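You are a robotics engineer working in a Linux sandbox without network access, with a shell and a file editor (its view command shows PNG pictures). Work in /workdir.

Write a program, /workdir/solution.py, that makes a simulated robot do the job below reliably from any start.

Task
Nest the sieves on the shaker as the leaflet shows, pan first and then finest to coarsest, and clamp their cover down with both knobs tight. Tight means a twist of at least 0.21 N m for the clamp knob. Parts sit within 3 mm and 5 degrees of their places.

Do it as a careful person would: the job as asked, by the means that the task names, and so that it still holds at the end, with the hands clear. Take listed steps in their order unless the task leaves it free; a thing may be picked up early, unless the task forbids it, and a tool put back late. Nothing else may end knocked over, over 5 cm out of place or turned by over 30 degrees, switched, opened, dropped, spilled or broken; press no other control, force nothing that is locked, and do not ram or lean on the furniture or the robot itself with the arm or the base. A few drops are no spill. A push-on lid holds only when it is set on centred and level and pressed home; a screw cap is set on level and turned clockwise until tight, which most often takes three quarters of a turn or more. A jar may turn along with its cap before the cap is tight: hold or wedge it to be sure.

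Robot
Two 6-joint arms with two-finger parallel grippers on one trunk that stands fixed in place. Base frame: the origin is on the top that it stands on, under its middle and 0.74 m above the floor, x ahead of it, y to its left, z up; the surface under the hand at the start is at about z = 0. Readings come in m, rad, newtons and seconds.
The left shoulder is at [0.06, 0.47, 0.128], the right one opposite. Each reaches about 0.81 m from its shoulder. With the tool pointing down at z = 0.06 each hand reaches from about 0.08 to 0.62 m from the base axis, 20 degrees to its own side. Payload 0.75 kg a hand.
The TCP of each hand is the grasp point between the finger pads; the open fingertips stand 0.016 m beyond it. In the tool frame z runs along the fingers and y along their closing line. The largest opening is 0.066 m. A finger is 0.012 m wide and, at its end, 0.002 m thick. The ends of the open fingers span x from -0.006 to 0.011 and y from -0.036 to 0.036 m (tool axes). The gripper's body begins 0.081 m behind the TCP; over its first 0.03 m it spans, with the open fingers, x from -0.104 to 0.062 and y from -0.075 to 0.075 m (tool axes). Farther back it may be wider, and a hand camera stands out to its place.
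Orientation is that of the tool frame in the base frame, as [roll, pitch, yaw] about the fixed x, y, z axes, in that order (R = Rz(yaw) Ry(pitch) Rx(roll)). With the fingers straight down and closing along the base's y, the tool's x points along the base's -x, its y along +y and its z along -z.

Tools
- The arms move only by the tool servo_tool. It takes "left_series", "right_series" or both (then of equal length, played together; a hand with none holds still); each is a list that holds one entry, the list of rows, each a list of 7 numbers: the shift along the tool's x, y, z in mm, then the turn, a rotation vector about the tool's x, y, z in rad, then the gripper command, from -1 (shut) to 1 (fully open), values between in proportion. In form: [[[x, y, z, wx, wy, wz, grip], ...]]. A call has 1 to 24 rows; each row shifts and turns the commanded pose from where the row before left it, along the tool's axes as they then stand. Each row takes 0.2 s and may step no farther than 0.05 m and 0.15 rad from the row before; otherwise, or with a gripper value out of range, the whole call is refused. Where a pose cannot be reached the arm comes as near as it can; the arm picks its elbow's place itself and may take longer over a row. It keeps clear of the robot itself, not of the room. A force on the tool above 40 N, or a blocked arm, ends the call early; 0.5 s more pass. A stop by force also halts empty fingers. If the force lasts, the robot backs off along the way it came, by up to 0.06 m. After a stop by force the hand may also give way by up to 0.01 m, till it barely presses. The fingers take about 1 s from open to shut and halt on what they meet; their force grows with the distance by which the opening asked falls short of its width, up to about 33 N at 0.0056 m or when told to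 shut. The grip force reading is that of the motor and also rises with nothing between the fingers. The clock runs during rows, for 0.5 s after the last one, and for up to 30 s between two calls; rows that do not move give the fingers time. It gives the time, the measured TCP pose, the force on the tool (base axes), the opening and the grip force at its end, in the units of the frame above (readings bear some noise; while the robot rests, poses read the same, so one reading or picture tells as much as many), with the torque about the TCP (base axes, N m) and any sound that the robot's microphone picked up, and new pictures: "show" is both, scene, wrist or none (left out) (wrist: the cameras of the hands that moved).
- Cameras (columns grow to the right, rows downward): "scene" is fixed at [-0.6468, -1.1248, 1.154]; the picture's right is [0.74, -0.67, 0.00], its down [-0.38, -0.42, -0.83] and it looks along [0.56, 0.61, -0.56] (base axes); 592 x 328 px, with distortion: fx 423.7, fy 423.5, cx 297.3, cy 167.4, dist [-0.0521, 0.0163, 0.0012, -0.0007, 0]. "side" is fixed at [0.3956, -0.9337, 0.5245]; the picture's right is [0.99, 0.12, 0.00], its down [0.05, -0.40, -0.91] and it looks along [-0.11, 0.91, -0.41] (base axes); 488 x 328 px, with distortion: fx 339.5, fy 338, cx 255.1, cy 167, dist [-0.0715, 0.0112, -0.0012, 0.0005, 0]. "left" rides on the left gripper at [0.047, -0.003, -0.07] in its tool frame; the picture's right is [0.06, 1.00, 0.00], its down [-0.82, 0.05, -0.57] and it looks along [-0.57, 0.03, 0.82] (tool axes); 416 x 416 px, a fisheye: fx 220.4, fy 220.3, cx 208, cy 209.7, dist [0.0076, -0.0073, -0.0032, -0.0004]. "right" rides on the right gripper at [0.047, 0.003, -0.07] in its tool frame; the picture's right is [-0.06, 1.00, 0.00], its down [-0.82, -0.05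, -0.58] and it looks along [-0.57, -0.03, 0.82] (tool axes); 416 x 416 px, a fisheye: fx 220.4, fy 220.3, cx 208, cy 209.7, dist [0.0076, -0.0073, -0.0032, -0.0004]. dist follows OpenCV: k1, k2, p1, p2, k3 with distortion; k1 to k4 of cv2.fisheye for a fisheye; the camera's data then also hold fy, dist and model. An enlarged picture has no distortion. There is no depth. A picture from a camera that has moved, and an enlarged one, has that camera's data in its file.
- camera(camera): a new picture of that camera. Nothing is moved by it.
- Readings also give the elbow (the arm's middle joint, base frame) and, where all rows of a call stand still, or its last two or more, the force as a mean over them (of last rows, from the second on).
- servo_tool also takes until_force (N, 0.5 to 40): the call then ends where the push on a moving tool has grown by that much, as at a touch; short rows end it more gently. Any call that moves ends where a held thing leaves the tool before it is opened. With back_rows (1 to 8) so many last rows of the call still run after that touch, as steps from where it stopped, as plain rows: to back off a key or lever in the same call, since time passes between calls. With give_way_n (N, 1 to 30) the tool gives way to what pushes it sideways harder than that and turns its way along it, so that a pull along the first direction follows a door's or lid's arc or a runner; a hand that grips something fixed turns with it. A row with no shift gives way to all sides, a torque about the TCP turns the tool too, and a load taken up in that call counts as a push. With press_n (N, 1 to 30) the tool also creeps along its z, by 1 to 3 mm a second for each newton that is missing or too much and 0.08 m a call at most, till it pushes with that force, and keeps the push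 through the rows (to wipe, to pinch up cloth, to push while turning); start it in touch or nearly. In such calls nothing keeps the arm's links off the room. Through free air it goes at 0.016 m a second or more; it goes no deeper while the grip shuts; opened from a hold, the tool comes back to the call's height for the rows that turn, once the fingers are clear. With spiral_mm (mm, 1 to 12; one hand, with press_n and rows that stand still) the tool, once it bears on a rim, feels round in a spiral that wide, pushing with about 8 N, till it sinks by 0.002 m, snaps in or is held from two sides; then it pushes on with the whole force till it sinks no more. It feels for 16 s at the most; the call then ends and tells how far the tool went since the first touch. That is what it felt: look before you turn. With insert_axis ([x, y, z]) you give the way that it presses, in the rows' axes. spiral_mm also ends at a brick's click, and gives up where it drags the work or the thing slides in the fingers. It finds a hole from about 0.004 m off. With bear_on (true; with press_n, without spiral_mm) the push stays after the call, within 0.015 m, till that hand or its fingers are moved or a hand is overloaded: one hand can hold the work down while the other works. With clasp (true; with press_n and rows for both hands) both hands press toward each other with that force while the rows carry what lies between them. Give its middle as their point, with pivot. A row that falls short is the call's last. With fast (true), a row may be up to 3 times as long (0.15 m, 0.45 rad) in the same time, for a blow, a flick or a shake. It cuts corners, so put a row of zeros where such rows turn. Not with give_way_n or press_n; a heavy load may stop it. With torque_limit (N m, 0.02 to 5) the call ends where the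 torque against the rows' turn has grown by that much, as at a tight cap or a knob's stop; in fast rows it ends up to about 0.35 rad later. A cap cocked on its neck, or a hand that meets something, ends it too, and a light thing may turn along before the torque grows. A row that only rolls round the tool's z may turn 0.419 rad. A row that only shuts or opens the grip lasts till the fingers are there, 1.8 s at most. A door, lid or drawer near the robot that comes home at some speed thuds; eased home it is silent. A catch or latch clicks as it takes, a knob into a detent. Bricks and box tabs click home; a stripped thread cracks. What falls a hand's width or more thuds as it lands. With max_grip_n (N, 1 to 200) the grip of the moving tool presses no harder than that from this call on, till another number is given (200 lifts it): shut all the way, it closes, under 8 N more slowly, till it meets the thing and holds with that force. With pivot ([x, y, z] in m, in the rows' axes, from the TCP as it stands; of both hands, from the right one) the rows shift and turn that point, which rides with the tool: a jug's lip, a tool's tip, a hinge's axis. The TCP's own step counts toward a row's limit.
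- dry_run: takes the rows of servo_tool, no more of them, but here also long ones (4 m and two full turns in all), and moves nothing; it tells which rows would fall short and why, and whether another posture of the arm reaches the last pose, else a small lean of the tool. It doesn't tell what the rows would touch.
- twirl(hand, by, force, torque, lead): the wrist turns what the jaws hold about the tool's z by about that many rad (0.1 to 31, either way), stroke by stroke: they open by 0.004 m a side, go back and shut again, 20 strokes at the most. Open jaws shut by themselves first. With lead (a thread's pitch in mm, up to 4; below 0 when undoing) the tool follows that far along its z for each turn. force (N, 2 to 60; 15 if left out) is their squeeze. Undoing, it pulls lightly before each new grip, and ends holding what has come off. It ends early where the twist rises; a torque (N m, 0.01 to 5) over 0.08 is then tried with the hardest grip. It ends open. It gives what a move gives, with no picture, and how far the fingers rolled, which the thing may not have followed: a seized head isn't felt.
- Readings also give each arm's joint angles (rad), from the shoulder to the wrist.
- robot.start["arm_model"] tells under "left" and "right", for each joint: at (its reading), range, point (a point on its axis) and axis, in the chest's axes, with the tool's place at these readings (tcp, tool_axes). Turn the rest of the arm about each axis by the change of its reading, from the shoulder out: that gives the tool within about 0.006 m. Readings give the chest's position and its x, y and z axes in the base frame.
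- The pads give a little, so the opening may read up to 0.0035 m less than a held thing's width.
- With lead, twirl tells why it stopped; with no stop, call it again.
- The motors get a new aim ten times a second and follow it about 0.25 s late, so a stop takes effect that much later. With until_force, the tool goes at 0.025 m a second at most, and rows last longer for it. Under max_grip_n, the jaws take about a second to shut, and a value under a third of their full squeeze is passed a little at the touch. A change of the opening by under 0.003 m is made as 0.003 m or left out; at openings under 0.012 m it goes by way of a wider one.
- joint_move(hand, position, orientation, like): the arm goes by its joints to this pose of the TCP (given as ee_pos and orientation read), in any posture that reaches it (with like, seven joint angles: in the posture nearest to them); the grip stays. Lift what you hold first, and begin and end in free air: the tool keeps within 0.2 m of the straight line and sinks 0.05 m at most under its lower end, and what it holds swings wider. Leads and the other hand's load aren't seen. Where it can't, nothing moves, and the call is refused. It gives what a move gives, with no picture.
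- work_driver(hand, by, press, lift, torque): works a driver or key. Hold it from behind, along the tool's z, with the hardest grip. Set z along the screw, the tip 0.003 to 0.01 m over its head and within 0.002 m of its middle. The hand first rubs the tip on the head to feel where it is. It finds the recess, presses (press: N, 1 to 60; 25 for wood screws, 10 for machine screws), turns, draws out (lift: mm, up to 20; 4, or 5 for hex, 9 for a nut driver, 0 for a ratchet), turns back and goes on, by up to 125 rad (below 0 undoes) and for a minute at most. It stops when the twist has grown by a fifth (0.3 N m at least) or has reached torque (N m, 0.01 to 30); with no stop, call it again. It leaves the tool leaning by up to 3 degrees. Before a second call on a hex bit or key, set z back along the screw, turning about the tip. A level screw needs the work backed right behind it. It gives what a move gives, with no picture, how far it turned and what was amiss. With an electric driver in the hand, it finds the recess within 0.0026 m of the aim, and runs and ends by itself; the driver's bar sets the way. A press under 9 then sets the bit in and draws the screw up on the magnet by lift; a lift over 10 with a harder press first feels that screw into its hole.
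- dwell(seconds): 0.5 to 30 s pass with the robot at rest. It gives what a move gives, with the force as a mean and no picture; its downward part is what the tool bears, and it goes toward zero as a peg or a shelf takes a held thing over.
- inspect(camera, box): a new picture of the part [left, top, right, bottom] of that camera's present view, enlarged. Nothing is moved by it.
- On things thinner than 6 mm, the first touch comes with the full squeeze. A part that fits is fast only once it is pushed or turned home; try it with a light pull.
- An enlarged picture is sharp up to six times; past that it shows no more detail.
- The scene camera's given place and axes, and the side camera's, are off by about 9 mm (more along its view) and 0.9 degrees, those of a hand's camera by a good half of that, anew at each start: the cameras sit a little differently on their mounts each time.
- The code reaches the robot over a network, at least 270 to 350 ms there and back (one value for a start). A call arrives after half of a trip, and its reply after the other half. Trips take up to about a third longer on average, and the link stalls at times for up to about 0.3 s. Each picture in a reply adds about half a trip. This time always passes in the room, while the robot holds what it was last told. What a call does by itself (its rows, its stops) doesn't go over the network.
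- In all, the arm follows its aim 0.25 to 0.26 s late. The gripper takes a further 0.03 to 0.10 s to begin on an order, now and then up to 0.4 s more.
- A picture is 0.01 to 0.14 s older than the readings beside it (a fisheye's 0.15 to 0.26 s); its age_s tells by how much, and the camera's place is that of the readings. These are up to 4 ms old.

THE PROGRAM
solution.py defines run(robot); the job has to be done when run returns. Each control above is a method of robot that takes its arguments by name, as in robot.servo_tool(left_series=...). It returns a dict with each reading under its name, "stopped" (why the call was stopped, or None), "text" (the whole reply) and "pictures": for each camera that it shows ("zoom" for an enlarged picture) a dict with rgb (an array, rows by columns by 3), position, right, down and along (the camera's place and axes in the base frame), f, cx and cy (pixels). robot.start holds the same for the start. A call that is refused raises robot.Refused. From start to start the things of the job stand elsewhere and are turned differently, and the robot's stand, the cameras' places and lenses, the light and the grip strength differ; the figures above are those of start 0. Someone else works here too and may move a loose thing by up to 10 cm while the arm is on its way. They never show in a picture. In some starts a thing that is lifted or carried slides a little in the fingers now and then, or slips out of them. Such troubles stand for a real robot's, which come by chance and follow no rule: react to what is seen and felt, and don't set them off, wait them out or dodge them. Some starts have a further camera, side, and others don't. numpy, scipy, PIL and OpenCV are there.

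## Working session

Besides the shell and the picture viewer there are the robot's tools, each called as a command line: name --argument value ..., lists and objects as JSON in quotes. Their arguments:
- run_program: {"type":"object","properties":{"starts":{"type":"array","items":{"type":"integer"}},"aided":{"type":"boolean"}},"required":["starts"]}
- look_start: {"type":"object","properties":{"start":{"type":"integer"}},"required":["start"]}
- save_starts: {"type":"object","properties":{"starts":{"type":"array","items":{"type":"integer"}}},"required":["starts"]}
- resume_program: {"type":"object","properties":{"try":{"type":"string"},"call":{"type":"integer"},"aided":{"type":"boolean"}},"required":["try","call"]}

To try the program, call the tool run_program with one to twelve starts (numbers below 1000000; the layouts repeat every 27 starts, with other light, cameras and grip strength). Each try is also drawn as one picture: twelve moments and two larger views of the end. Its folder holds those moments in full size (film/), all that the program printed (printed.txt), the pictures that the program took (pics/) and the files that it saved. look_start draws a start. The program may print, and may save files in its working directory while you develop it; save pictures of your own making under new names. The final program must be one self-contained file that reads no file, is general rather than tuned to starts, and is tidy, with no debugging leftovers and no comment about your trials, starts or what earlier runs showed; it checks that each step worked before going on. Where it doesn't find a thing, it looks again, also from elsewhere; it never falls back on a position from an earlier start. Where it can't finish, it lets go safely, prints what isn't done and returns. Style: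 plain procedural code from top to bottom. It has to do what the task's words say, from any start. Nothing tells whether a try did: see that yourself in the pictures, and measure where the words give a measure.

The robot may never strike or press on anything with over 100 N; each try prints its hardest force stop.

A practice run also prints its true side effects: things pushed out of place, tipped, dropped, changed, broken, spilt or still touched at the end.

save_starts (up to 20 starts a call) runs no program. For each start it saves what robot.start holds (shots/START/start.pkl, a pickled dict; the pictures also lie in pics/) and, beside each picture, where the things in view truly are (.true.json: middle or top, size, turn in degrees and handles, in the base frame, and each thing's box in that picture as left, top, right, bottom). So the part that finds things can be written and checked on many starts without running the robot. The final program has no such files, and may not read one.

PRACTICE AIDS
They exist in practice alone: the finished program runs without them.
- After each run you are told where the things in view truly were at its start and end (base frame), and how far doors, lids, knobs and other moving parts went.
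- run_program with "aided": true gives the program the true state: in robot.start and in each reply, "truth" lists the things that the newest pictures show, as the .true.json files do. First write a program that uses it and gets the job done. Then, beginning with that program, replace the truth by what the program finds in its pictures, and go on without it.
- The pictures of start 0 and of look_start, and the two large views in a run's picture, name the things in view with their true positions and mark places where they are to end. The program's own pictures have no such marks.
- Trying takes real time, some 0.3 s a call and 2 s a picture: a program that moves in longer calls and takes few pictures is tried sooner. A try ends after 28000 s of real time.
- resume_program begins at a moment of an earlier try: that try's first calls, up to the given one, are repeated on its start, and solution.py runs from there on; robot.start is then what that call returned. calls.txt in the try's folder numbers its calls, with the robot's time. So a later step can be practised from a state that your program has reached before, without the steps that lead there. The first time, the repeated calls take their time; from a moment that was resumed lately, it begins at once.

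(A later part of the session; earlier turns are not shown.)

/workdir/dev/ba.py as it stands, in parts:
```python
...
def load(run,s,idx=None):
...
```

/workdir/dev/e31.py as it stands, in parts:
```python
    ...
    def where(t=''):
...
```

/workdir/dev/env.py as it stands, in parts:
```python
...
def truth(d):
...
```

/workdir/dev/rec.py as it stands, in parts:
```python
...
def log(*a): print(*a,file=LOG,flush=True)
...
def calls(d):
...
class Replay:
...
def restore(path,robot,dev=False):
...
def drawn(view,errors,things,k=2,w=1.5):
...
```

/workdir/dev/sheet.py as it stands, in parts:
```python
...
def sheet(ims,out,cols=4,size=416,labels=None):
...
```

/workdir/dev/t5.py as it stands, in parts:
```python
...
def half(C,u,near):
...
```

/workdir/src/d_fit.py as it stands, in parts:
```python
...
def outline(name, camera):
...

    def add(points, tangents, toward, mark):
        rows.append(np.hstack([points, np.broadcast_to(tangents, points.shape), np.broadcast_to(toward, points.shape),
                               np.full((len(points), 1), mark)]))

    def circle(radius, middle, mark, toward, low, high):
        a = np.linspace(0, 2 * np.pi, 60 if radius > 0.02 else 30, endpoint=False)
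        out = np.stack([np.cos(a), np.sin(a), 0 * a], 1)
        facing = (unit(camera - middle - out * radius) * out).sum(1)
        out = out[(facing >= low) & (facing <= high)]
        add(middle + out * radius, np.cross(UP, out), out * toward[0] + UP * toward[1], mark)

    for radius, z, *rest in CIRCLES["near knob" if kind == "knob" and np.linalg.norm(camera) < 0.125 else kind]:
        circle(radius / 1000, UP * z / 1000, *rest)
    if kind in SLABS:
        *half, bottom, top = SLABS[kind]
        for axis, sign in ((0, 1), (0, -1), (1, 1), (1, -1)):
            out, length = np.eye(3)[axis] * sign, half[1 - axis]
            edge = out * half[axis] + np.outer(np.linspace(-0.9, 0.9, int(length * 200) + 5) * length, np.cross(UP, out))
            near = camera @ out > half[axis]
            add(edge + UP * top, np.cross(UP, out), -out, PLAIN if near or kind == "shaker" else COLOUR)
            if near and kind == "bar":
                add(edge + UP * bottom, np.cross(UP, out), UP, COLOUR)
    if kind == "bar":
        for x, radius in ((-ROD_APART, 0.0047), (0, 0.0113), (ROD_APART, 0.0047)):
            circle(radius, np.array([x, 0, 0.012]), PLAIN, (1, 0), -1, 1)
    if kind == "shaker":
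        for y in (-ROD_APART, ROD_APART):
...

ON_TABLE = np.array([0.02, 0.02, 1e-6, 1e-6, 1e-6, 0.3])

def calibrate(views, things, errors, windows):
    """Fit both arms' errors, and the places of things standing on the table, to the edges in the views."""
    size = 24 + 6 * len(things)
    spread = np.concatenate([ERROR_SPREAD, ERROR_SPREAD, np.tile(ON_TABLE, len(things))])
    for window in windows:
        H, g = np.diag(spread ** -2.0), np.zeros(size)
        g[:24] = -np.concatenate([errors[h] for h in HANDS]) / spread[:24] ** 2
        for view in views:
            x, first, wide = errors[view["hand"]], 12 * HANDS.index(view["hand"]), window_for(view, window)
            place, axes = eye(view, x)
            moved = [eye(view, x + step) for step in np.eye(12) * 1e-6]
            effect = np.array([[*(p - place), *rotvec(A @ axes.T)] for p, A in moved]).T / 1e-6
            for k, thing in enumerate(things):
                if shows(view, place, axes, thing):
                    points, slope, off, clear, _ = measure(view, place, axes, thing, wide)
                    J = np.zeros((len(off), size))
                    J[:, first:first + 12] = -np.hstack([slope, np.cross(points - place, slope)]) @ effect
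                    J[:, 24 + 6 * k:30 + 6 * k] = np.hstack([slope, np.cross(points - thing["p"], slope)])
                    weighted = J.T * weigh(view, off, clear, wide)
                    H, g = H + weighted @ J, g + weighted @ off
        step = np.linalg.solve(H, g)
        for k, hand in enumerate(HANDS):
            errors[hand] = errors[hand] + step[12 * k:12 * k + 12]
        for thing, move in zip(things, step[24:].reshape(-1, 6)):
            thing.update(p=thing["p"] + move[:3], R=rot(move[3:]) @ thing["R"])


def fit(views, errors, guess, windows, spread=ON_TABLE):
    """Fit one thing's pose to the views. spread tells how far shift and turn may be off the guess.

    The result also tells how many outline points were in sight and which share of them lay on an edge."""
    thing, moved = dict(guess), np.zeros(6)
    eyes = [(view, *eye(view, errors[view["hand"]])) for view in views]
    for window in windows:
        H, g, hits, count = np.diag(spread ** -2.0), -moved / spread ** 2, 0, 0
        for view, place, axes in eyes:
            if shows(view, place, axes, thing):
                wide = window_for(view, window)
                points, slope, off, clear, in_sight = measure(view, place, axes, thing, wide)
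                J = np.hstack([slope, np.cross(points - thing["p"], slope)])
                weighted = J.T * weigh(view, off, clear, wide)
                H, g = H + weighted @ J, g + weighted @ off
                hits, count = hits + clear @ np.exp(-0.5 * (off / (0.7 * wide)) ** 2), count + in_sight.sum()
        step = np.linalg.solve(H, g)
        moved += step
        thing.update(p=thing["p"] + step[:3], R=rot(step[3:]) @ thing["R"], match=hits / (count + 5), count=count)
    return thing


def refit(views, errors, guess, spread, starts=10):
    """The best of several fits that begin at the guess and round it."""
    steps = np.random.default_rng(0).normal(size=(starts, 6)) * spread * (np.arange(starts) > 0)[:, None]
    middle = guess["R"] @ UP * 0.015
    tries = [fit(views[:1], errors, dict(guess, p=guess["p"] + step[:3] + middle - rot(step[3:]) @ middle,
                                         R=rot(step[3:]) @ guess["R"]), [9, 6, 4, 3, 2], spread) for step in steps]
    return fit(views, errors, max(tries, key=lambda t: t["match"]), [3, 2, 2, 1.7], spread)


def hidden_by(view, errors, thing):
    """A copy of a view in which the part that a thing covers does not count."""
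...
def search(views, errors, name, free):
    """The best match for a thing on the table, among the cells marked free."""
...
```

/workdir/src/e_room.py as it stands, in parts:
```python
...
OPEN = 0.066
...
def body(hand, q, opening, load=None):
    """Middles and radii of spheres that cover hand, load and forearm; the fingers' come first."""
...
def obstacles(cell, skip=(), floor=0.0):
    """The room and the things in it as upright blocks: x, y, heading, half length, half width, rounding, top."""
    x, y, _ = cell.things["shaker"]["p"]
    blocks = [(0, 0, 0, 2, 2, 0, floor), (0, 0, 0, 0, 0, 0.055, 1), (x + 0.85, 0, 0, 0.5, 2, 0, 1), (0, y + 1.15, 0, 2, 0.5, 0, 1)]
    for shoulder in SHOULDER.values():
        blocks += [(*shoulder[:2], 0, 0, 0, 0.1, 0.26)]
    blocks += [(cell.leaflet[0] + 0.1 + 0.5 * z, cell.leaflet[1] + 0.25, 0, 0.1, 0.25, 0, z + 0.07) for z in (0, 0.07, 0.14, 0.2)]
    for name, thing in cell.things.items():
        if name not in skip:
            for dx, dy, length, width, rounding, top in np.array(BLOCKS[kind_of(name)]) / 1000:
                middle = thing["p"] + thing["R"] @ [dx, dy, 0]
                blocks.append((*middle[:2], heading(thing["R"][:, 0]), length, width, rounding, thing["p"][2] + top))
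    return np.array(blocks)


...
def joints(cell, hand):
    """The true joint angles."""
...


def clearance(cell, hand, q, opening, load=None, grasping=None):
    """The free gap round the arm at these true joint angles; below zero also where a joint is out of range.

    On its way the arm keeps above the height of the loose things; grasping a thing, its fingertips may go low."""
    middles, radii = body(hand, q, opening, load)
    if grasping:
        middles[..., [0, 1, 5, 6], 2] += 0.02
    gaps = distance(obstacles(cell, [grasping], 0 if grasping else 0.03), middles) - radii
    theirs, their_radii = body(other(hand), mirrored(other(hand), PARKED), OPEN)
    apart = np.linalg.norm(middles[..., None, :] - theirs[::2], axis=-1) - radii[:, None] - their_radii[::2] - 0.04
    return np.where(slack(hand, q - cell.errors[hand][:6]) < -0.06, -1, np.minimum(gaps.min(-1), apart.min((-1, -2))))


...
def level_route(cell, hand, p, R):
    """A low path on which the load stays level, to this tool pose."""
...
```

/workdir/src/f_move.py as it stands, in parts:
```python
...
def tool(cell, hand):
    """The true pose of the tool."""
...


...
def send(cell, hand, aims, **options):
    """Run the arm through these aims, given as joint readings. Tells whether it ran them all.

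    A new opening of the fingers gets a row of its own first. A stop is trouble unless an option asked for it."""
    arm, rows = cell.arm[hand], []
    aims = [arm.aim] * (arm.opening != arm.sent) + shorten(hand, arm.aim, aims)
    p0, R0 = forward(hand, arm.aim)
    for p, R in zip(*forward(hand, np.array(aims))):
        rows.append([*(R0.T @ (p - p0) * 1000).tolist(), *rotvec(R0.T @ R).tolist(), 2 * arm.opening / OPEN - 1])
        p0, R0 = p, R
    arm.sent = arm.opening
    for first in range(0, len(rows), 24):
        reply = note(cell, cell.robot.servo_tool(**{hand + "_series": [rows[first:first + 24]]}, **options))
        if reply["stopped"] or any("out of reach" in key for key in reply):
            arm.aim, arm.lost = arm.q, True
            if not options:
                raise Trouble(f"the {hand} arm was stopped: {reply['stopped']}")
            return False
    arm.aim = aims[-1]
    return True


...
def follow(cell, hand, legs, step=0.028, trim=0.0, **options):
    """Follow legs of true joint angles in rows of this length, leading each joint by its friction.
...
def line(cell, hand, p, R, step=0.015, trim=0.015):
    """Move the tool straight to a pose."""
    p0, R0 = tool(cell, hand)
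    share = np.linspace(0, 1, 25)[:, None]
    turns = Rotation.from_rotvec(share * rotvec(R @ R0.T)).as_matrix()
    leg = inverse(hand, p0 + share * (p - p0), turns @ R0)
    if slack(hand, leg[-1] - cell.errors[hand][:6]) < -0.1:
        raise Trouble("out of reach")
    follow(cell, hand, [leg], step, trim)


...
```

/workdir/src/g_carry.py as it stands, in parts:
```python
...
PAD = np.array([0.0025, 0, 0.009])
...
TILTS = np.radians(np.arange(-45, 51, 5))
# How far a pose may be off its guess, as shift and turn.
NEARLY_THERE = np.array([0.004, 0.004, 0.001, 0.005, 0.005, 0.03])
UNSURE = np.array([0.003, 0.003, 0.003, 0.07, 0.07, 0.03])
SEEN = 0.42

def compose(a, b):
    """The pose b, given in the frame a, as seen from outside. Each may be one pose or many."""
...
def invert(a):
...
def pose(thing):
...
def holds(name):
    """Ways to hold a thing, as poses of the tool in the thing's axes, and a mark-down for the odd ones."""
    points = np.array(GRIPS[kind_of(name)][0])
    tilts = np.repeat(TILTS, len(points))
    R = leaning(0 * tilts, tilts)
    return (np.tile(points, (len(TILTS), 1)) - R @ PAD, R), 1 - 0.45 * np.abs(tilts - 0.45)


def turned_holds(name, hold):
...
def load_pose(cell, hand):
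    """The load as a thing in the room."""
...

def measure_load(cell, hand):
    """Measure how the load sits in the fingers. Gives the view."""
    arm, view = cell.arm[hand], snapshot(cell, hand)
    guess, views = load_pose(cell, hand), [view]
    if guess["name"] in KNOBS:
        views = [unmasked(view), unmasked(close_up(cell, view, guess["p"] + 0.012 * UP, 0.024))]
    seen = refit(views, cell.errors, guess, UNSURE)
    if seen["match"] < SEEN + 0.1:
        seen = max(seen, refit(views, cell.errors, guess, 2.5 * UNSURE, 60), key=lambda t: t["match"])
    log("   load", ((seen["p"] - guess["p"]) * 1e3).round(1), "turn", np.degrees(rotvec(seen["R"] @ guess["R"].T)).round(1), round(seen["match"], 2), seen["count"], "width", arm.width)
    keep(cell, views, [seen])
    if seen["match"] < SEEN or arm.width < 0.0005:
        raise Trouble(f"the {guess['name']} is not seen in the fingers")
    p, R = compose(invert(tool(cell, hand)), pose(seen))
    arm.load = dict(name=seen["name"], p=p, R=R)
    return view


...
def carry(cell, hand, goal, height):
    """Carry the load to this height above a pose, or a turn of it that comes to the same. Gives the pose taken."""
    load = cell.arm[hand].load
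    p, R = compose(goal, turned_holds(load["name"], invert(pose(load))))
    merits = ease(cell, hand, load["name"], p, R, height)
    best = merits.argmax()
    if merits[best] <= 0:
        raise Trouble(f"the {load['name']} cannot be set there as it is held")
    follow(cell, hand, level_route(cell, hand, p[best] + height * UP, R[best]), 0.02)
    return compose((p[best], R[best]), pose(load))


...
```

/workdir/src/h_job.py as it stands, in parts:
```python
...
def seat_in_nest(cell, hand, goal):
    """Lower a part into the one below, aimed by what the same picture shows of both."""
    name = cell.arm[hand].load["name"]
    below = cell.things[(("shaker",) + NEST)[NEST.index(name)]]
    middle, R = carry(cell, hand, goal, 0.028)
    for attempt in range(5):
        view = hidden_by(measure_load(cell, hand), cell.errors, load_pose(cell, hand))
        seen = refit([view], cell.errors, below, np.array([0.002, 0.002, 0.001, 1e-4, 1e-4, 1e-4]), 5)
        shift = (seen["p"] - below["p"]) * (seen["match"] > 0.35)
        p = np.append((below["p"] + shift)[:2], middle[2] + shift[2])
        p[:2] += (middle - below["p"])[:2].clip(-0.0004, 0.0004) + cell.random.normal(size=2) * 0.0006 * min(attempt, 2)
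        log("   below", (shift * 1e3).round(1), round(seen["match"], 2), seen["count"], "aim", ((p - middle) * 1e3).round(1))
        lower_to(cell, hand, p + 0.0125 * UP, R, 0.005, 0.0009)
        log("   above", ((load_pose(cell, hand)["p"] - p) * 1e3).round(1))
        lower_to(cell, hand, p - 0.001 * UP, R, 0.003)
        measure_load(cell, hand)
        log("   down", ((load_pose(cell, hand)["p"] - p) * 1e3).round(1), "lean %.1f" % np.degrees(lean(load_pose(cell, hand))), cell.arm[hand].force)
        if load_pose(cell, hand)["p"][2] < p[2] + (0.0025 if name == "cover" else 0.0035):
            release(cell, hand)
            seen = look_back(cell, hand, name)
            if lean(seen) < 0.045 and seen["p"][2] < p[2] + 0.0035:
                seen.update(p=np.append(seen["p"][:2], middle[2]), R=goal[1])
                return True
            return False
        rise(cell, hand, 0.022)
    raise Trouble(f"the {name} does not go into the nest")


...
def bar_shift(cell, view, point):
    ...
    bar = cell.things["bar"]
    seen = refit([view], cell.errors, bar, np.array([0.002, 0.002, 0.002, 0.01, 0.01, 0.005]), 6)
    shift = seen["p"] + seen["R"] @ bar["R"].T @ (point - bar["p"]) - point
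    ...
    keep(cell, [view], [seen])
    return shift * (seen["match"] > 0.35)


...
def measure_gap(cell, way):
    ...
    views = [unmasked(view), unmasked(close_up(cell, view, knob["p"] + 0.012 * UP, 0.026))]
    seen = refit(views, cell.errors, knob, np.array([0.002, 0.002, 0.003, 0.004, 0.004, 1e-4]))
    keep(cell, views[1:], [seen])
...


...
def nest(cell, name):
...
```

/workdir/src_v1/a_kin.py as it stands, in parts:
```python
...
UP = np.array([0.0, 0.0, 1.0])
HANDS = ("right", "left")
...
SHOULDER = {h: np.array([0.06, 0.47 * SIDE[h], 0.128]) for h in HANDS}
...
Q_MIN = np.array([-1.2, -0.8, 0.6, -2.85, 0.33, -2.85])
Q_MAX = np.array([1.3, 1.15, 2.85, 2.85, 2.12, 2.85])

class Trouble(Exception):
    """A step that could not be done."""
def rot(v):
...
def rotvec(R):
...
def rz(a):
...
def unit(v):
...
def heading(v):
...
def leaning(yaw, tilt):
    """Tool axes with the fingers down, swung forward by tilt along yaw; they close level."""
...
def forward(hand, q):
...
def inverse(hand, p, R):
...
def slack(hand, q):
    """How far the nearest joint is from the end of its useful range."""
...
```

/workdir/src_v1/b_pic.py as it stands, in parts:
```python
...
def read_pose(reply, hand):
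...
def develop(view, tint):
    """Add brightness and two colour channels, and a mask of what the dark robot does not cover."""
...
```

```bash
cd /workdir && cat > dev/t42.py <<'E'
exec(open('/workdir/dev/env.py').read())
import re
out=pickle.load(open('runs/028_start0/body.pkl','rb'))
for Q,t in out:
    m=re.search(r'\(row (\d+): ([^;]*);',t)
    if m:
        k=int(m.group(1))-1
        if Q[k][0]<1.34:
            p,R=forward('right',Q[k]);mid,rad=body('right',Q[k],OPEN);d=np.hypot(*(mid[:-5,:2]-SHOULDER['right'][:2]).T)-rad[:-5]
            print(Q[k].round(2),p,'min r',d.min().round(3),mid[d.argmin()])
good=np.array([q for Q,t in out if 'every' in t for q in Q]);mid,rad=body('right',good,OPEN);d=(np.hypot(*(mid[:,:-5,:2]-SHOULDER['right'][:2]).T).T-rad[:-5]).min(1);print(np.sort(d)[:10])
os.chdir('/tmp');d='/workdir/runs/027_start3'
r=Replay(d);r.n=202;cell=restore(d+'/cell_4.pkl',r)
keep=lambda *a:None
o=route
def route(ends,samples,to_joints,gap,toll):
    print('ends',ends,to_joints(ends),gap(to_joints(ends)),(gap(to_joints(samples))>0.025).sum())
    t=time.time();x=o(ends,samples,to_joints,gap,toll);print(len(x),time.time()-t);return x
try: nest(cell,'orange')
except (End,Trouble) as e: print(e)
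E
timeout 250 python dev/t42.py | cut -c1-200 | head -50
```

```text
[ 1.28  0.48  1.65  0.83  1.04 -1.38] [0.0715 0.0167 0.0551] min r 0.392 [ 0.092  -0.0496  0.149 ]
[ 0.98  0.13  2.55 -0.5   1.38  1.27] [ 0.1889 -0.4453  0.0395] min r 0.096 [ 0.1386 -0.3817  0.0844]
[0.1    0.1013 0.1061 0.1094 0.1104 0.112  0.1177 0.1181 0.1189 0.1195]
orange right merit 0.0152 tilt 50.0 stop None call 202
ends [[-0.472   0.2005  0.4598  0.0373  0.2367 -0.0524]
 [-0.     -0.2     0.7    -0.      0.32   -0.    ]] [[-0.944   0.4011  1.1495  0.1863  1.1835 -0.4367]
 [-0.     -0.4     1.75   -0.      1.6    -0.    ]] [0.0286 0.1125] 775
2 0.08775448799133301
ends [[ 0.0022 -0.2045  0.7043  0.0002  0.3197  0.0001]
 [ 0.4832  0.0051  0.9692 -0.2032  0.2227  0.2802]] [[ 0.0044 -0.4091  1.7608  0.0008  1.5984  0.0009]
 [ 0.9665  0.0102  2.423  -1.0159  1.1136  2.335 ]] [0.1119 0.0262] 622
1 0.04118704795837402
   hover orange [-0.1  0.5 -0.8] 0.78 170
   load [-2.6 -8.3  2. ] turn [-2.8  2.   2.3] 0.51 131 width 0.0032
ends [[ 0.3251 -0.3541  0.0699  0.    ]
 [ 0.3923  0.1162  0.2133  0.152 ]] [[ 0.9664  0.0038  2.4355 -1.0385  1.0866  2.3957]
 [ 1.1112  0.6311  0.9158 -0.278   0.7607  0.4381]] [0.008 0.02 ] 532
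3 0.9402849674224854
TROUBLE the right arm was stopped: None call 213
ends [[ 0.3077 -0.0725  0.1294  0.    ]
 [ 0.2393 -0.1255  0.0718  0.193 ]] [[ 1.3357  0.292   1.7639 -0.9895  1.0948  1.8953]
 [ 0.7136  0.1379  2.2378  1.2269  0.8648 -2.0466]] [0.0675 0.01  ] 378
TROUBLE no free path call 214
ends [[ 0.3073 -0.0714  0.1297  0.    ]
 [ 0.2308 -0.1296  0.0718  0.209 ]] [[ 1.3371  0.2931  1.7612 -0.9891  1.0943  1.8927]
 [ 0.7006  0.1755  2.1814  1.1237  0.9857 -2.0842]] [0.0678 0.01  ] 412
TROUBLE no free path call 215
ends [[ 0.3074 -0.071   0.13    0.    ]
 [ 0.2152 -0.1432  0.0718  0.2103]] [[ 1.337   0.2938  1.7589 -0.9885  1.0952  1.8913]
 [ 0.6984  0.1278  2.2527  1.1303  0.9848 -2.1152]] [0.0681 0.01  ] 390
TROUBLE no free path call 216
ends [[ 0.3073 -0.0705  0.13    0.    ]
 [ 0.239  -0.1267  0.0718  0.2016]] [[ 1.3375  0.2946  1.7573 -0.9882  1.0952  1.8903]
 [ 0.6984  0.1687  2.1917  1.1617  0.9388 -2.0628]] [0.0682 0.01  ] 443
TROUBLE no free path call 217
ends [[ 0.307  -0.0699  0.13    0.    ]
 [ 0.2186 -0.1283  0.0718  0.2083]] [[ 1.3385  0.2961  1.755  -0.9877  1.0965  1.8901]
 [ 0.7294  0.1521  2.2167  1.149   0.9584 -2.0848]] [0.0682 0.01  ] 398
TROUBLE no free path call 218
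ends [[ 0.307  -0.0696  0.13    0.    ]
 [ 0.2284 -0.1262  0.0718  0.1984]] [[ 1.3385  0.2961  1.755  -0.9881  1.095   1.8891]
 [ 0.7256  0.1376  2.2383  1.2023  0.8956 -2.0617]] [0.0682 0.01  ] 353
TROUBLE no free path call 219
ends [[ 0.3069 -0.0695  0.13    0.    ]
 [ 0.2487 -0.1315  0.0718  0.2037]] [[ 1.3387  0.2959  1.7557 -0.9886  1.0938  1.8888]
 [ 0.6655  0.1891  2.1604  1.1262  0.9801 -2.0713]] [0.0681 0.01  ] 412
TROUBLE no free path call 220
ends [[ 0.307  -0.0695  0.1299  0.    ]
 [ 0.2462 -0.1365  0.0718  0.206 ]] [[ 1.3385  0.2964  1.7553 -0.9885  1.0942  1.8892]
 [ 0.6565  0.1845  2.1675  1.1123  0.9987 -2.0854]] [0.068 0.01 ] 416
```

```bash
cd /workdir && cat > dev/t43.py <<'E'
exec(open('/workdir/dev/env.py').read())
cell=restore('runs/027_start2/cell_7.pkl',SimpleNamespace(n=0))
bar=cell.things['bar'];print(bar['p'],np.degrees(heading(bar['R'][:,0])),cell.things['shaker']['p'],cell.leaflet,{k:v['p'] for k,v in cell.things.items()})
for hand in HANDS:
  for x in (-0.08,-0.06,-0.03,0,0.03,0.06,0.08):
    for tilt in np.radians([-60,-50,-40,40,50,60]):
        R=leaning(0,tilt);p=np.array([x,0,0.011])-R@PAD
        for t in (0,np.pi):
            P,RR=compose(pose(bar),compose((np.zeros(3),rz(t)),(p,R)))
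            q=inverse(hand,P,RR);s=slack(hand,q-cell.errors[hand][:6])
            if s>-0.05: print(hand,x,np.degrees(tilt).round(),t>0,q.round(2),'slack %.2f'%s,'clear %.3f'%clearance(cell,hand,q,0.056,grasping='bar'))
E
python dev/t43.py; cat > dev/t44.py <<'E'
import json,glob,numpy as np
for s in range(27):
    f=glob.glob(f'/workdir/shots/{s}/pics/*scene*.true.json')+glob.glob(f'/workdir/shots/{s}/*scene*.true.json')
    if not f: print(s,'none');continue
    T=json.load(open(f[0]));T=T if isinstance(T,list) else T.get('things',T)
    print(s,[(t['name'][-4:],t['centre'][:2],t['yaw']) if 'bar' in t['name'] else t['centre'][:2] for t in T if 'bar' in t['name'] or 'knob' in t['name']])
E
python dev/t44.py
```

```text
[ 0.5775 -0.008  -0.    ] 79.22577458653649 [0.4274 0.0368 0.    ] [0.532 0.112] {'bar': array([ 0.5775, -0.008 , -0.    ]), 'shaker': array([0.4274, 0.0368, 0.    ]), 'knob 1': array([ 0.1578, -0.0101, -0.    ]), 'knob 2': array([ 0.5469, -0.1723, -0.    ]), 'pan': array([0.4283, 0.0365, 0.0655]), 'blue': array([0.428 , 0.0365, 0.0875]), 'green': array([0.4308, 0.0364, 0.1095]), 'yellow': array([0.4288, 0.0361, 0.1315]), 'orange': array([0.4295, 0.0367, 0.1535]), 'red': array([0.4289, 0.0386, 0.1755]), 'cover': array([0.4305, 0.0384, 0.2015])}
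right -0.08 40.0 False [ 0.49  0.84  1.12  0.73  0.85 -1.3 ] slack 0.31 clear 0.004
right -0.08 50.0 False [ 0.45  0.82  1.24  1.05  0.79 -1.6 ] slack 0.33 clear -0.012
right -0.08 60.0 False [ 0.42  0.84  1.32  1.37  0.81 -1.91] slack 0.31 clear -0.025
right -0.06 40.0 False [ 0.52  0.89  1.02  0.7   0.87 -1.23] slack 0.26 clear -0.001
right -0.06 50.0 False [ 0.48  0.86  1.16  1.02  0.79 -1.53] slack 0.28 clear -0.012
right -0.06 60.0 False [ 0.45  0.88  1.24  1.35  0.8  -1.85] slack 0.27 clear -0.029
right -0.03 -60.0 True [0.57 1.11 0.77 1.14 0.77 1.65] slack 0.03 clear -0.031
right -0.03 -50.0 True [0.59 1.16 0.58 0.78 0.88 2.  ] slack -0.03 clear -0.007
right -0.03 40.0 False [ 0.56  0.98  0.83  0.64  0.92 -1.12] slack 0.17 clear -0.006
right -0.03 50.0 False [ 0.52  0.94  1.01  0.95  0.8  -1.42] slack 0.21 clear -0.011
right -0.03 60.0 False [ 0.49  0.94  1.12  1.3   0.77 -1.75] slack 0.21 clear -0.009
right 0 -60.0 True [0.53 1.02 0.97 1.24 0.76 1.49] slack 0.13 clear -0.031
right 0 -50.0 True [0.56 1.03 0.84 0.89 0.81 1.83] slack 0.12 clear -0.016
right 0 -40.0 True [0.59 1.1  0.61 0.58 0.99 2.13] slack -0.00 clear -0.006
right 0 50.0 False [ 0.56  1.03  0.82  0.87  0.82 -1.28] slack 0.12 clear -0.010
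right 0 60.0 False [ 0.53  1.01  0.96  1.23  0.76 -1.63] slack 0.13 clear -0.013
right 0.03 -60.0 True [0.49 0.94 1.13 1.31 0.77 1.37] slack 0.21 clear -0.040
right 0.03 -50.0 True [0.52 0.94 1.03 0.96 0.79 1.7 ] slack 0.21 clear -0.028
right 0.03 -40.0 True [0.55 0.97 0.86 0.65 0.9  2.  ] slack 0.18 clear -0.009
right 0.03 60.0 False [ 0.57  1.12  0.76  1.12  0.77 -1.47] slack 0.03 clear -0.016
right 0.06 -60.0 True [0.44 0.88 1.25 1.36 0.8  1.27] slack 0.27 clear -0.031
right 0.06 -50.0 True [0.47 0.86 1.17 1.03 0.78 1.59] slack 0.28 clear -0.010
right 0.06 -40.0 True [0.51 0.88 1.04 0.71 0.86 1.89] slack 0.27 clear -0.001
right 0.08 -60.0 True [0.41 0.84 1.33 1.38 0.82 1.21] slack 0.30 clear -0.031
right 0.08 -50.0 True [0.44 0.82 1.25 1.06 0.79 1.52] slack 0.33 clear -0.007
right 0.08 -40.0 True [0.48 0.83 1.14 0.74 0.84 1.83] slack 0.32 clear 0.012
0 [(' bar', [0.21, 0.064], 113.0), [0.635, -0.11], [0.39, -0.17]]
1 [(' bar', [0.21, 0.041], 101.0), [0.557, -0.092], [0.172, -0.121]]
2 [(' bar', [0.587, -0.004], -101.0), [0.166, -0.007], [0.556, -0.169]]
3 [(' bar', [0.184, 0.082], 144.0), [0.406, -0.163], [0.137, -0.149]]
4 [(' bar', [0.224, 0.131], -22.0), [0.493, -0.147], [0.582, 0.05]]
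5 [(' bar', [0.241, 0.105], -131.0), [0.413, -0.147], [0.51, -0.195]]
6 [(' bar', [0.215, 0.007], 35.0), [0.634, -0.227], [0.328, -0.147]]
7 [(' bar', [0.233, 0.003], 13.0), [0.372, -0.3], [0.316, -0.294]]
8 [(' bar', [0.169, 0.002], -49.0), [0.317, 0.082], [0.651, -0.09]]
9 [(' bar', [0.164, -0.009], -108.0), [0.302, 0.044], [0.327, -0.06]]
10 [(' bar', [0.209, 0.009], -145.0), [0.476, -0.221], [0.572, -0.089]]
11 [(' bar', [0.229, -0.014], -56.0), [0.529, -0.183], [0.472, -0.28]]
12 [(' bar', [0.119, 0.025], 110.0), [0.333, -0.121], [0.571, -0.091]]
13 [(' bar', [0.215, -0.262], -95.0), [0.078, 0.083], [0.453, 0.033]]
14 [(' bar', [0.262, -0.009], -120.0), [0.46, -0.111], [0.23, -0.161]]
15 [(' bar', [0.248, 0.042], -95.0), [0.326, -0.175], [0.418, -0.165]]
16 [(' bar', [0.215, 0.063], -147.0), [0.418, -0.175], [0.478, -0.119]]
17 [(' bar', [0.265, 0.081], 122.0), [0.436, -0.061], [0.591, -0.012]]
18 [(' bar', [0.253, 0.024], -90.0), [0.592, -0.1], [0.394, -0.375]]
19 [(' bar', [0.198, 0.066], 73.0), [0.292, -0.01], [0.297, 0.05]]
20 [(' bar', [0.237, 0.04], 75.0), [0.431, -0.135], [0.34, -0.219]]
21 [(' bar', [0.159, 0.025], -128.0), [0.28, 0.094], [0.319, -0.121]]
22 [(' bar', [0.229, -0.001], 38.0), [0.467, -0.149], [0.315, -0.161]]
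23 [(' bar', [0.22, 0.053], -120.0), [0.126, -0.092], [0.203, -0.122]]
24 [(' bar', [0.497, -0.196], 166.0), [0.42, -0.122]]
25 [(' bar', [0.215, 0.042], -158.0), [0.527, -0.22], [0.572, -0.07]]
26 [(' bar', [0.209, -0.005], -62.0), [0.167, -0.142], [0.6, 0.017]]
```

```bash
cd /workdir && grep -c "not where it was" runs/027_start*/log.txt; cat > dev/t45.py <<'E'
exec(open('/workdir/dev/env.py').read())
import re
ol=outline
def outline(name,camera):
    if name!='rods': return ol(name,camera)
    r=ol('shaker',camera);return r[(r[:,2]>LOW[0])&(r[:,2]>0.078)]
LOW=[0]
E1=[];E2=[];ims=[]
for d in sorted(glob.glob('runs/027_start*')):
    L=open(d+'/log.txt').read().split('\n');C=calls(d);cell=restore(d+'/cell_0.pkl',None);sh=cell.things['shaker']
    T=truth(d);ax=np.round((T['pan'][0][:2]-[0.335,-0.06])/0.05)*0.05+[0.335,-0.06]
    for i,l in enumerate(L):
        if 'placed' in l and 'bar' not in l:
            k,c=map(int,re.search(r'k (\d+) call (\d+)',L[i+1]).groups())
            v,th,err,tint=pickle.load(open(f'{d}/k{k:03d}.pkl','rb'));develop(v,tint[v['hand']]);th=th[0]
            tr=[t for t in C[c][2]['truth'] if abs(t['centre'][2]-th['p'][2]-0.016)<0.006 and np.hypot(*(t['centre'][:2]-ax))<0.02][-1]
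            LOW[0]=th['p'][2]-0.03
            r=fit([hidden_by(v,err,th)],err,dict(sh,name='rods'),[5,3,2,1.5,1.5],np.array([0.002,0.002,1e-6,1e-6,1e-6,1e-6]))
            t=(tr['centre'][:2]-ax)*1e3;a=(th['p']-sh['p'])[:2]*1e3;b=(th['p']-r['p'])[:2]*1e3
            print(d[-2:],th['name'],v['hand'],t.round(1),(a-t).round(1),(b-t).round(1),round(r['match'],2),r['count']);E1.append(a-t);E2.append(b-t)
            if d[-1]=='1': ims.append(drawn(v,err,[th,r]))
print(np.sqrt(np.mean(np.square(E1),0)),np.sqrt(np.mean(np.square(E2),0)))
sheet(ims[:6],'v/a.png',3,500)
E
python dev/t45.py
```

```text
runs/027_start0/log.txt:1
runs/027_start1/log.txt:1
runs/027_start2/log.txt:0
runs/027_start3/log.txt:0
t0 pan right [-0.  1.] [ 0.8 -0.6] [ 0.1 -0.8] 0.72 40
t0 blue left [-0. -0.] [ 0.8 -0.1] [0.3 0.3] 0.7 40
t0 green right [1. 1.] [ 1.4 -0.5] [ 0.6 -0.5] 0.67 40
t0 yellow left [ 2. -0.] [0.2 0.3] [0.1 0.4] 0.6 45
t0 orange right [ 2. -1.] [0.5 0.1] [-0.1  0.3] 0.5 28
t0 red left [-1. -0.] [ 0.7 -0.4] [ 0.6 -0.4] 0.54 12
t0 cover left [-2. -0.] [ 0.9 -0.1] [ 0.7 -0.6] 0.52 20
t1 pan right [-0. -0.] [-0.6 -0.7] [-0.8 -1. ] 0.7 40
t1 blue left [ 1. -0.] [-0.7  0.4] [-0.9  1.3] 0.68 40
t1 green right [2. 1.] [ 0.5 -0.6] [ 0.  -0.9] 0.58 40
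t1 yellow left [ 4. -0.] [-1.3 -0.1] [-0.1 -0.2] 0.57 47
t1 orange right [4. 2.] [-0.1 -0.3] [-0.3 -0.5] 0.66 28
t1 red left [ 4. -0.] [-0.8  0.3] [0.2 0.9] 0.48 14
t1 cover left [ 4. -0.] [-1.2  0.2] [ 0.4 -0.6] 0.53 12
t2 pan right [-0. -0.] [ 0.8 -0.3] [ 0.1 -0.2] 0.67 40
t2 blue left [ 1. -0.] [-0.4 -0.3] [-0.4  0.2] 0.66 40
t2 green right [ 3. -0.] [ 0.3 -0.4] [-0.3 -0.4] 0.59 38
t2 yellow left [ 3. -1.] [-1.6  0.2] [-0.7  0. ] 0.6 43
t2 orange right [ 2. -0.] [ 0.1 -0.1] [-0.5 -0. ] 0.62 28
t2 red left [3. 1.] [-1.5  0.8] [-0.3 -0.4] 0.54 17
t2 cover left [4. 1.] [-0.9  0.6] [-0.5 -0. ] 0.42 12
t3 pan right [ 1. -0.] [ 0.2 -0.3] [-0.6 -0.1] 0.69 40
t3 blue left [-0. -2.] [-0.   0.6] [-0.4  1.3] 0.71 40
t3 green left [ 1. -2.] [-0.4 -0. ] [-0.9  0.8] 0.65 38
t3 yellow left [-1. -0.] [-0.6 -0.5] [ 0.2 -0.4] 0.64 47
[0.8259 0.4097] [0.478  0.6258]
```

View /workdir/v/a.png

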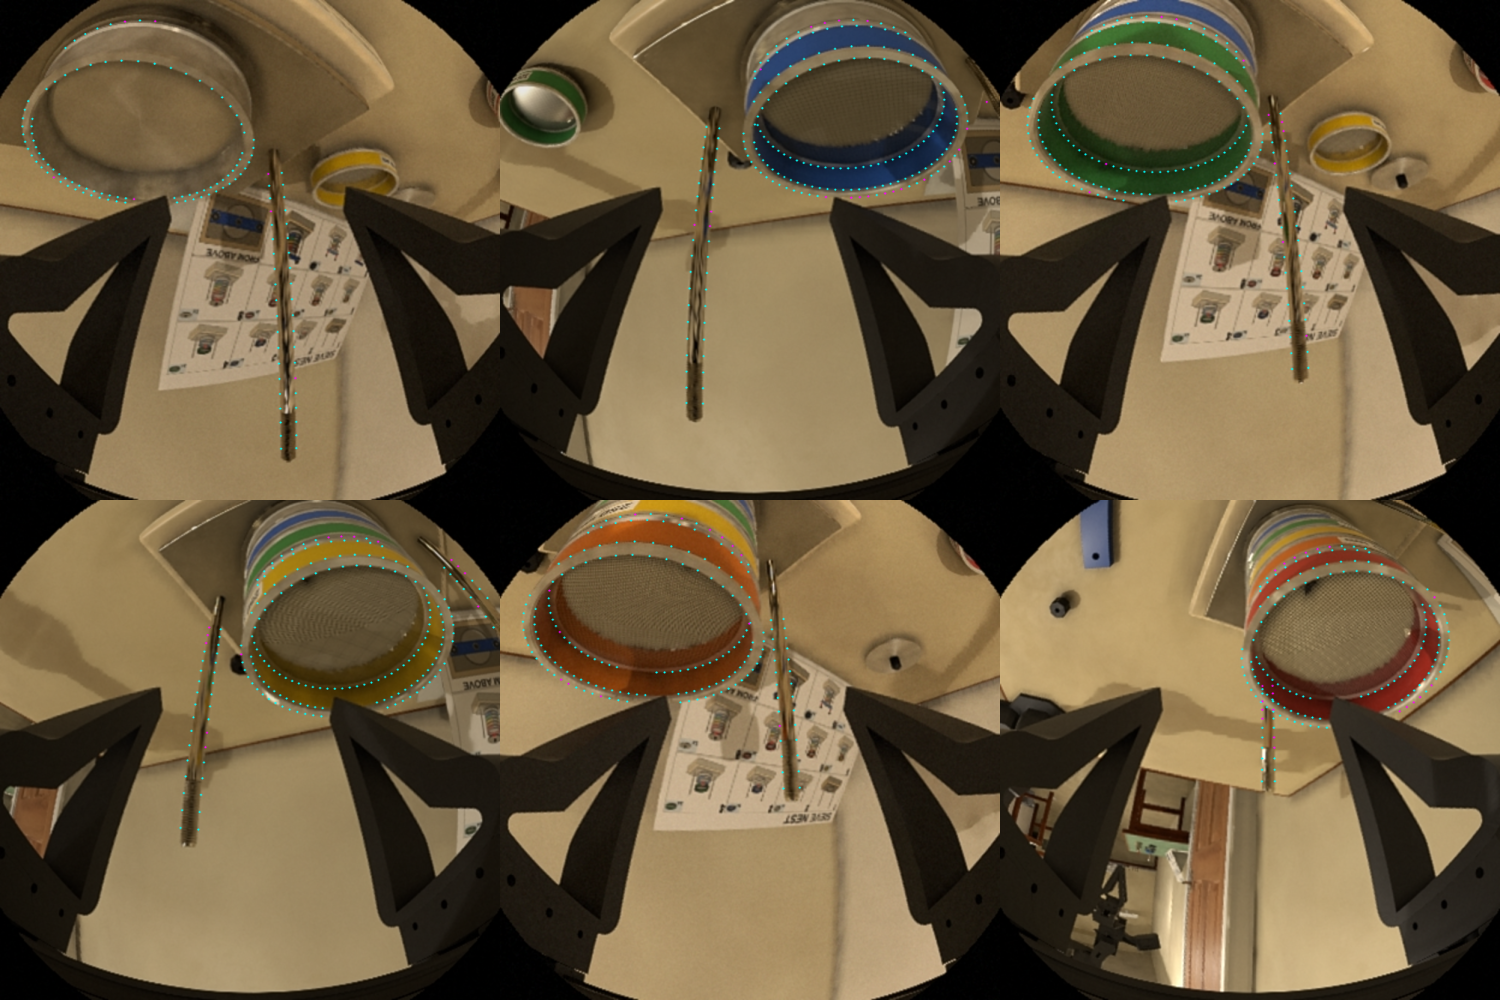

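```bash
cd /workdir && cp -r src src_v2 && python - <<'E'
import re
def sub(f,a,b,n=1):
    s=open(f).read();assert s.count(a)>=1,(f,a);open(f,'w').write(s.replace(a,b) if n==0 else s.replace(a,b,n))
sub('src/a_kin.py','Q_MAX = np.array([1.3,','Q_MAX = np.array([1.28,')
f='src/d_fit.py'
sub(f,'''        facing = (unit(camera - middle - out * radius) * out).sum(1)
        out = out[(facing >= low) & (facing <= high)]
''','''        ray = camera - middle - out * radius
        facing = (unit(ray) * out).sum(1)
        shown = (facing >= low) & (facing <= high)
        if kind == "sieve" and high < 0:
            at_rim = out * radius + ray * (0.03 - middle[2]) / ray[:, 2:].clip(1e-4)
            shown &= np.hypot(at_rim[:, 0], at_rim[:, 1]) < 0.0468
        out = out[shown]
''')
sub(f,'''    def add(points, tangents, toward, mark):
        rows.append(np.hstack([points, np.broadcast_to(tangents, points.shape), np.broadcast_to(toward, points.shape),
                               np.full((len(points), 1), mark)]))
''','''    def add(points, tangents, toward, mark):
        edge = np.hstack([points, np.broadcast_to(tangents, points.shape), np.broadcast_to(toward, points.shape),
                          np.full((len(points), 1), mark)])
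        if kind == "bar":
            swept = np.cumsum(np.linalg.norm(np.diff(unit(points - camera), axis=0), axis=1))
            edge = edge[np.unique(swept // 0.02, return_index=True)[1]]
        rows.append(edge)
''')
sub(f,'''            edge = out * half[axis] + np.outer(np.linspace(-0.9, 0.9, int(length * 200) + 5) * length, np.cross(UP, out))
''','''            count = int(length * (600 if kind == "bar" else 200)) + 5
            edge = out * half[axis] + np.outer(np.linspace(-0.9, 0.9, count) * length, np.cross(UP, out))
''')
sub(f,'''ON_TABLE = np.array([0.02, 0.02, 1e-6, 1e-6, 1e-6, 0.3])''','''# How far a pose may be off its guess: each column is a likely shift and turn.
ON_TABLE = np.diag([0.02, 0.02, 1e-6, 1e-6, 1e-6, 0.3])''')
sub(f,'np.tile(ON_TABLE, len(things))','np.tile(np.diag(ON_TABLE), len(things))')
sub(f,'''    thing, moved = dict(guess), np.zeros(6)
''','''    thing, moved, prior = dict(guess), np.zeros(6), np.linalg.inv(spread @ spread.T)
''')
sub(f,'H, g, hits, count = np.diag(spread ** -2.0), -moved / spread ** 2, 0, 0','H, g, hits, count = prior, -prior @ moved, 0, 0')
sub(f,'''    steps = np.random.default_rng(0).normal(size=(starts, 6)) * spread * (np.arange(starts) > 0)[:, None]
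    middle = guess["R"] @ UP * 0.015
    tries = [fit(views[:1], errors, dict(guess, p=guess["p"] + step[:3] + middle - rot(step[3:]) @ middle,
                                         R=rot(step[3:]) @ guess["R"]), [9, 6, 4, 3, 2], spread) for step in steps]
''','''    steps = np.random.default_rng(0).normal(size=(starts, 6)) @ spread.T * (np.arange(starts) > 0)[:, None]
    tries = [fit(views[:1], errors, dict(guess, p=guess["p"] + step[:3], R=rot(step[3:]) @ guess["R"]),
                 [9, 6, 4, 3, 2], spread) for step in steps]
''')
f='src/e_room.py'
sub(f,'''    return np.where(slack(hand, q - cell.errors[hand][:6]) < -0.06, -1, np.minimum(gaps.min(-1), apart.min((-1, -2))))
''','''    in_range = slack(hand, q - cell.errors[hand][:6]) > min(-0.04, slack(hand, cell.arm[hand].q) - 0.005)
    return np.where(in_range, np.minimum(gaps.min(-1), apart.min((-1, -2))), -1)
''')
sub(f,'blocks += [(*shoulder[:2], 0, 0, 0, 0.1, 0.26)]','blocks += [(*shoulder[:2], 0, 0, 0, 0.102, 0.26)]')
f='src/f_move.py'
sub(f,'''    if slack(hand, leg[-1] - cell.errors[hand][:6]) < -0.1:''','''    if slack(hand, leg[-1] - cell.errors[hand][:6]) < -0.06:''')
sub(f,'''                raise Trouble(f"the {hand} arm was stopped: {reply['stopped']}")''','''                raise Trouble(f"the {hand} arm fell short: {reply['stopped'] or 'out of reach'}")''')
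f='src/g_carry.py'
sub(f,'''# How far a pose may be off its guess, as shift and turn.
NEARLY_THERE = np.array([0.004, 0.004, 0.001, 0.005, 0.005, 0.03])
UNSURE = np.array([0.003, 0.003, 0.003, 0.07, 0.07, 0.03])
''','''NEARLY_THERE = np.diag([0.004, 0.004, 0.001, 0.005, 0.005, 0.03])
UNSURE = np.diag([0.003, 0.003, 0.003, 0.07, 0.07, 0.03])
''')
sub(f,'''    tilts = np.repeat(TILTS, len(points))
    R = leaning(0 * tilts, tilts)
    return (np.tile(points, (len(TILTS), 1)) - R @ PAD, R), 1 - 0.45 * np.abs(tilts - 0.45)
''','''    tilts = np.repeat(TILTS, len(points))
    R = leaning(0 * tilts, tilts)
    liking = 1 - 0.45 * np.abs(tilts - 0.45) - 3 * (tilts - 0.72).clip(0)
    return (np.tile(points, (len(TILTS), 1)) - R @ PAD, R), liking
''')
sub(f,'''def measure_load(cell, hand):''','''def in_fingers(cell, hand, slide, swing):
    """How far the load may be off its guess if it can slide between the pads and swing about them."""
    p, R = tool(cell, hand)
    lever = load_pose(cell, hand)["p"] - p - R @ PAD
    turns = R * [0.025, swing, 0.025]
    return np.block([[R * [slide, 0.0012, slide], np.cross(turns.T, lever).T], [np.zeros((3, 3)), turns]])


def measure_load(cell, hand):''')
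sub(f,'''    seen = refit(views, cell.errors, guess, UNSURE)
    if seen["match"] < SEEN + 0.1:
        seen = max(seen, refit(views, cell.errors, guess, 2.5 * UNSURE, 60), key=lambda t: t["match"])
''','''    seen = refit(views, cell.errors, guess, in_fingers(cell, hand, 0.0025, 0.06))
    if seen["match"] < SEEN + 0.15:
        slid = refit(views, cell.errors, guess, in_fingers(cell, hand, 0.007, 0.25), 60)
        seen = slid if slid["match"] > seen["match"] + 0.05 else seen
''')
sub(f,'''    best = merits.argmax()
    if merits[best] <= 0:
        raise Trouble(f"the {load['name']} cannot be set there as it is held")
    follow(cell, hand, level_route(cell, hand, p[best] + height * UP, R[best]), 0.02)
    return compose((p[best], R[best]), pose(load))
''','''    merits *= 1 - 0.03 * np.abs(inverse(hand, p, R) - joints(cell, hand)).sum(1)
    for k in np.argsort(-merits)[:min(4, (merits > 0).sum())]:
        try:
            legs = level_route(cell, hand, p[k] + height * UP, R[k])
        except Trouble:
            continue
        follow(cell, hand, legs, 0.02)
        return compose((p[k], R[k]), pose(load))
    raise Trouble(f"the {load['name']} cannot be set there as it is held")
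''')
f='src/h_job.py'
sub(f,'np.array([0.002, 0.002, 0.001, 1e-4, 1e-4, 1e-4])','np.diag([0.002, 0.002, 0.0015, 1e-4, 1e-4, 1e-4])')
sub(f,'np.array([0.002, 0.002, 0.002, 0.01, 0.01, 0.005])','np.diag([0.002, 0.002, 0.002, 0.01, 0.01, 0.005])')
sub(f,'np.array([0.002, 0.002, 0.003, 0.004, 0.004, 1e-4])','np.diag([0.002, 0.002, 0.003, 0.004, 0.004, 1e-4])')
E
cat > dev/t46.py <<'E'
# re-run load fits on kept pictures with the present code
exec(open('/workdir/dev/env.py').read())
import re
ims=[]
for d,ks in (('runs/027_start0',(37,38,39,40)),('runs/027_start3',(24,)),('runs/027_start1',())):
  for k in ks:
    v,th,err,tint=pickle.load(open(f'{d}/k{k:03d}.pkl','rb'));develop(v,tint[v['hand']]);th=th[0];h=v['hand']
    cell=restore(d+'/cell_0.pkl',None);cell.errors=err;cell.arm[h].q=v['q']
    if k in(39,40):
        v0,t0,_,_=pickle.load(open(f'{d}/k038.pkl','rb'));T0=forward(h,v0['q']+err[h][:6]);p,R=compose(invert(T0),pose(t0[0]))
        if k==40: 
            s=refit([v],err,last,UNSURE);print(s['match'],s['count'],s['p']);ims.append(drawn(v,err,[s]));continue
    elif k==24:
        v0,t0,_,_=pickle.load(open(f'{d}/k023.pkl','rb'));q=inverse(h,*read_pose(calls(d)[209][2],h));p,R=compose(invert(forward(h,q+err[h][:6])),pose(t0[0]))
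    else: p,R=compose(invert(tool(cell,h)),pose(th))
    cell.arm[h].load=dict(name=th['name'],p=p,R=R);g=load_pose(cell,h)
    s=refit([v],err,g,in_fingers(cell,h,0.0025,0.06));s2=refit([v],err,g,in_fingers(cell,h,0.007,0.25),60);last=s
    for x in(s,s2): print(k,round(th['match'],2),round(x['match'],2),x['count'],(x['p']-g['p'])*1e3,np.degrees(rotvec(x['R']@g['R'].T)))
    ims.append(drawn(v,err,[s]))
sheet(ims,'v/a.png',3,520)
E
python dev/t46.py
```

```text
37 0.8 0.79 109 [ 0.0082  0.5259 -0.1736] [ 0.5947 -0.8573  0.06  ]
37 0.8 0.79 111 [ 0.409   0.4287 -0.0201] [ 0.7084 -1.3221  0.0314]
38 0.8 0.8 124 [-0.1382 -0.0229 -0.1344] [-0.1138 -0.2201  0.1285]
38 0.8 0.8 124 [-0.1229 -0.0243 -0.134 ] [-0.114  -0.2147  0.1173]
39 0.61 0.55 112 [-0.9019 -0.6637  0.7709] [-2.9398  1.1952  0.9918]
39 0.61 0.58 107 [-4.9728 -2.3097  3.2163] [-2.5118  1.9093  2.4791]
0.7462422675036168 122 [0.4459 0.0453 0.2092]
24 0.51 0.59 105 [ 0.0926 -5.9453  1.8921] [-2.844   1.8223 -0.1616]
24 0.51 0.74 103 [-2.7233  2.7666  2.3498] [-2.9155  1.838  -1.0024]
```

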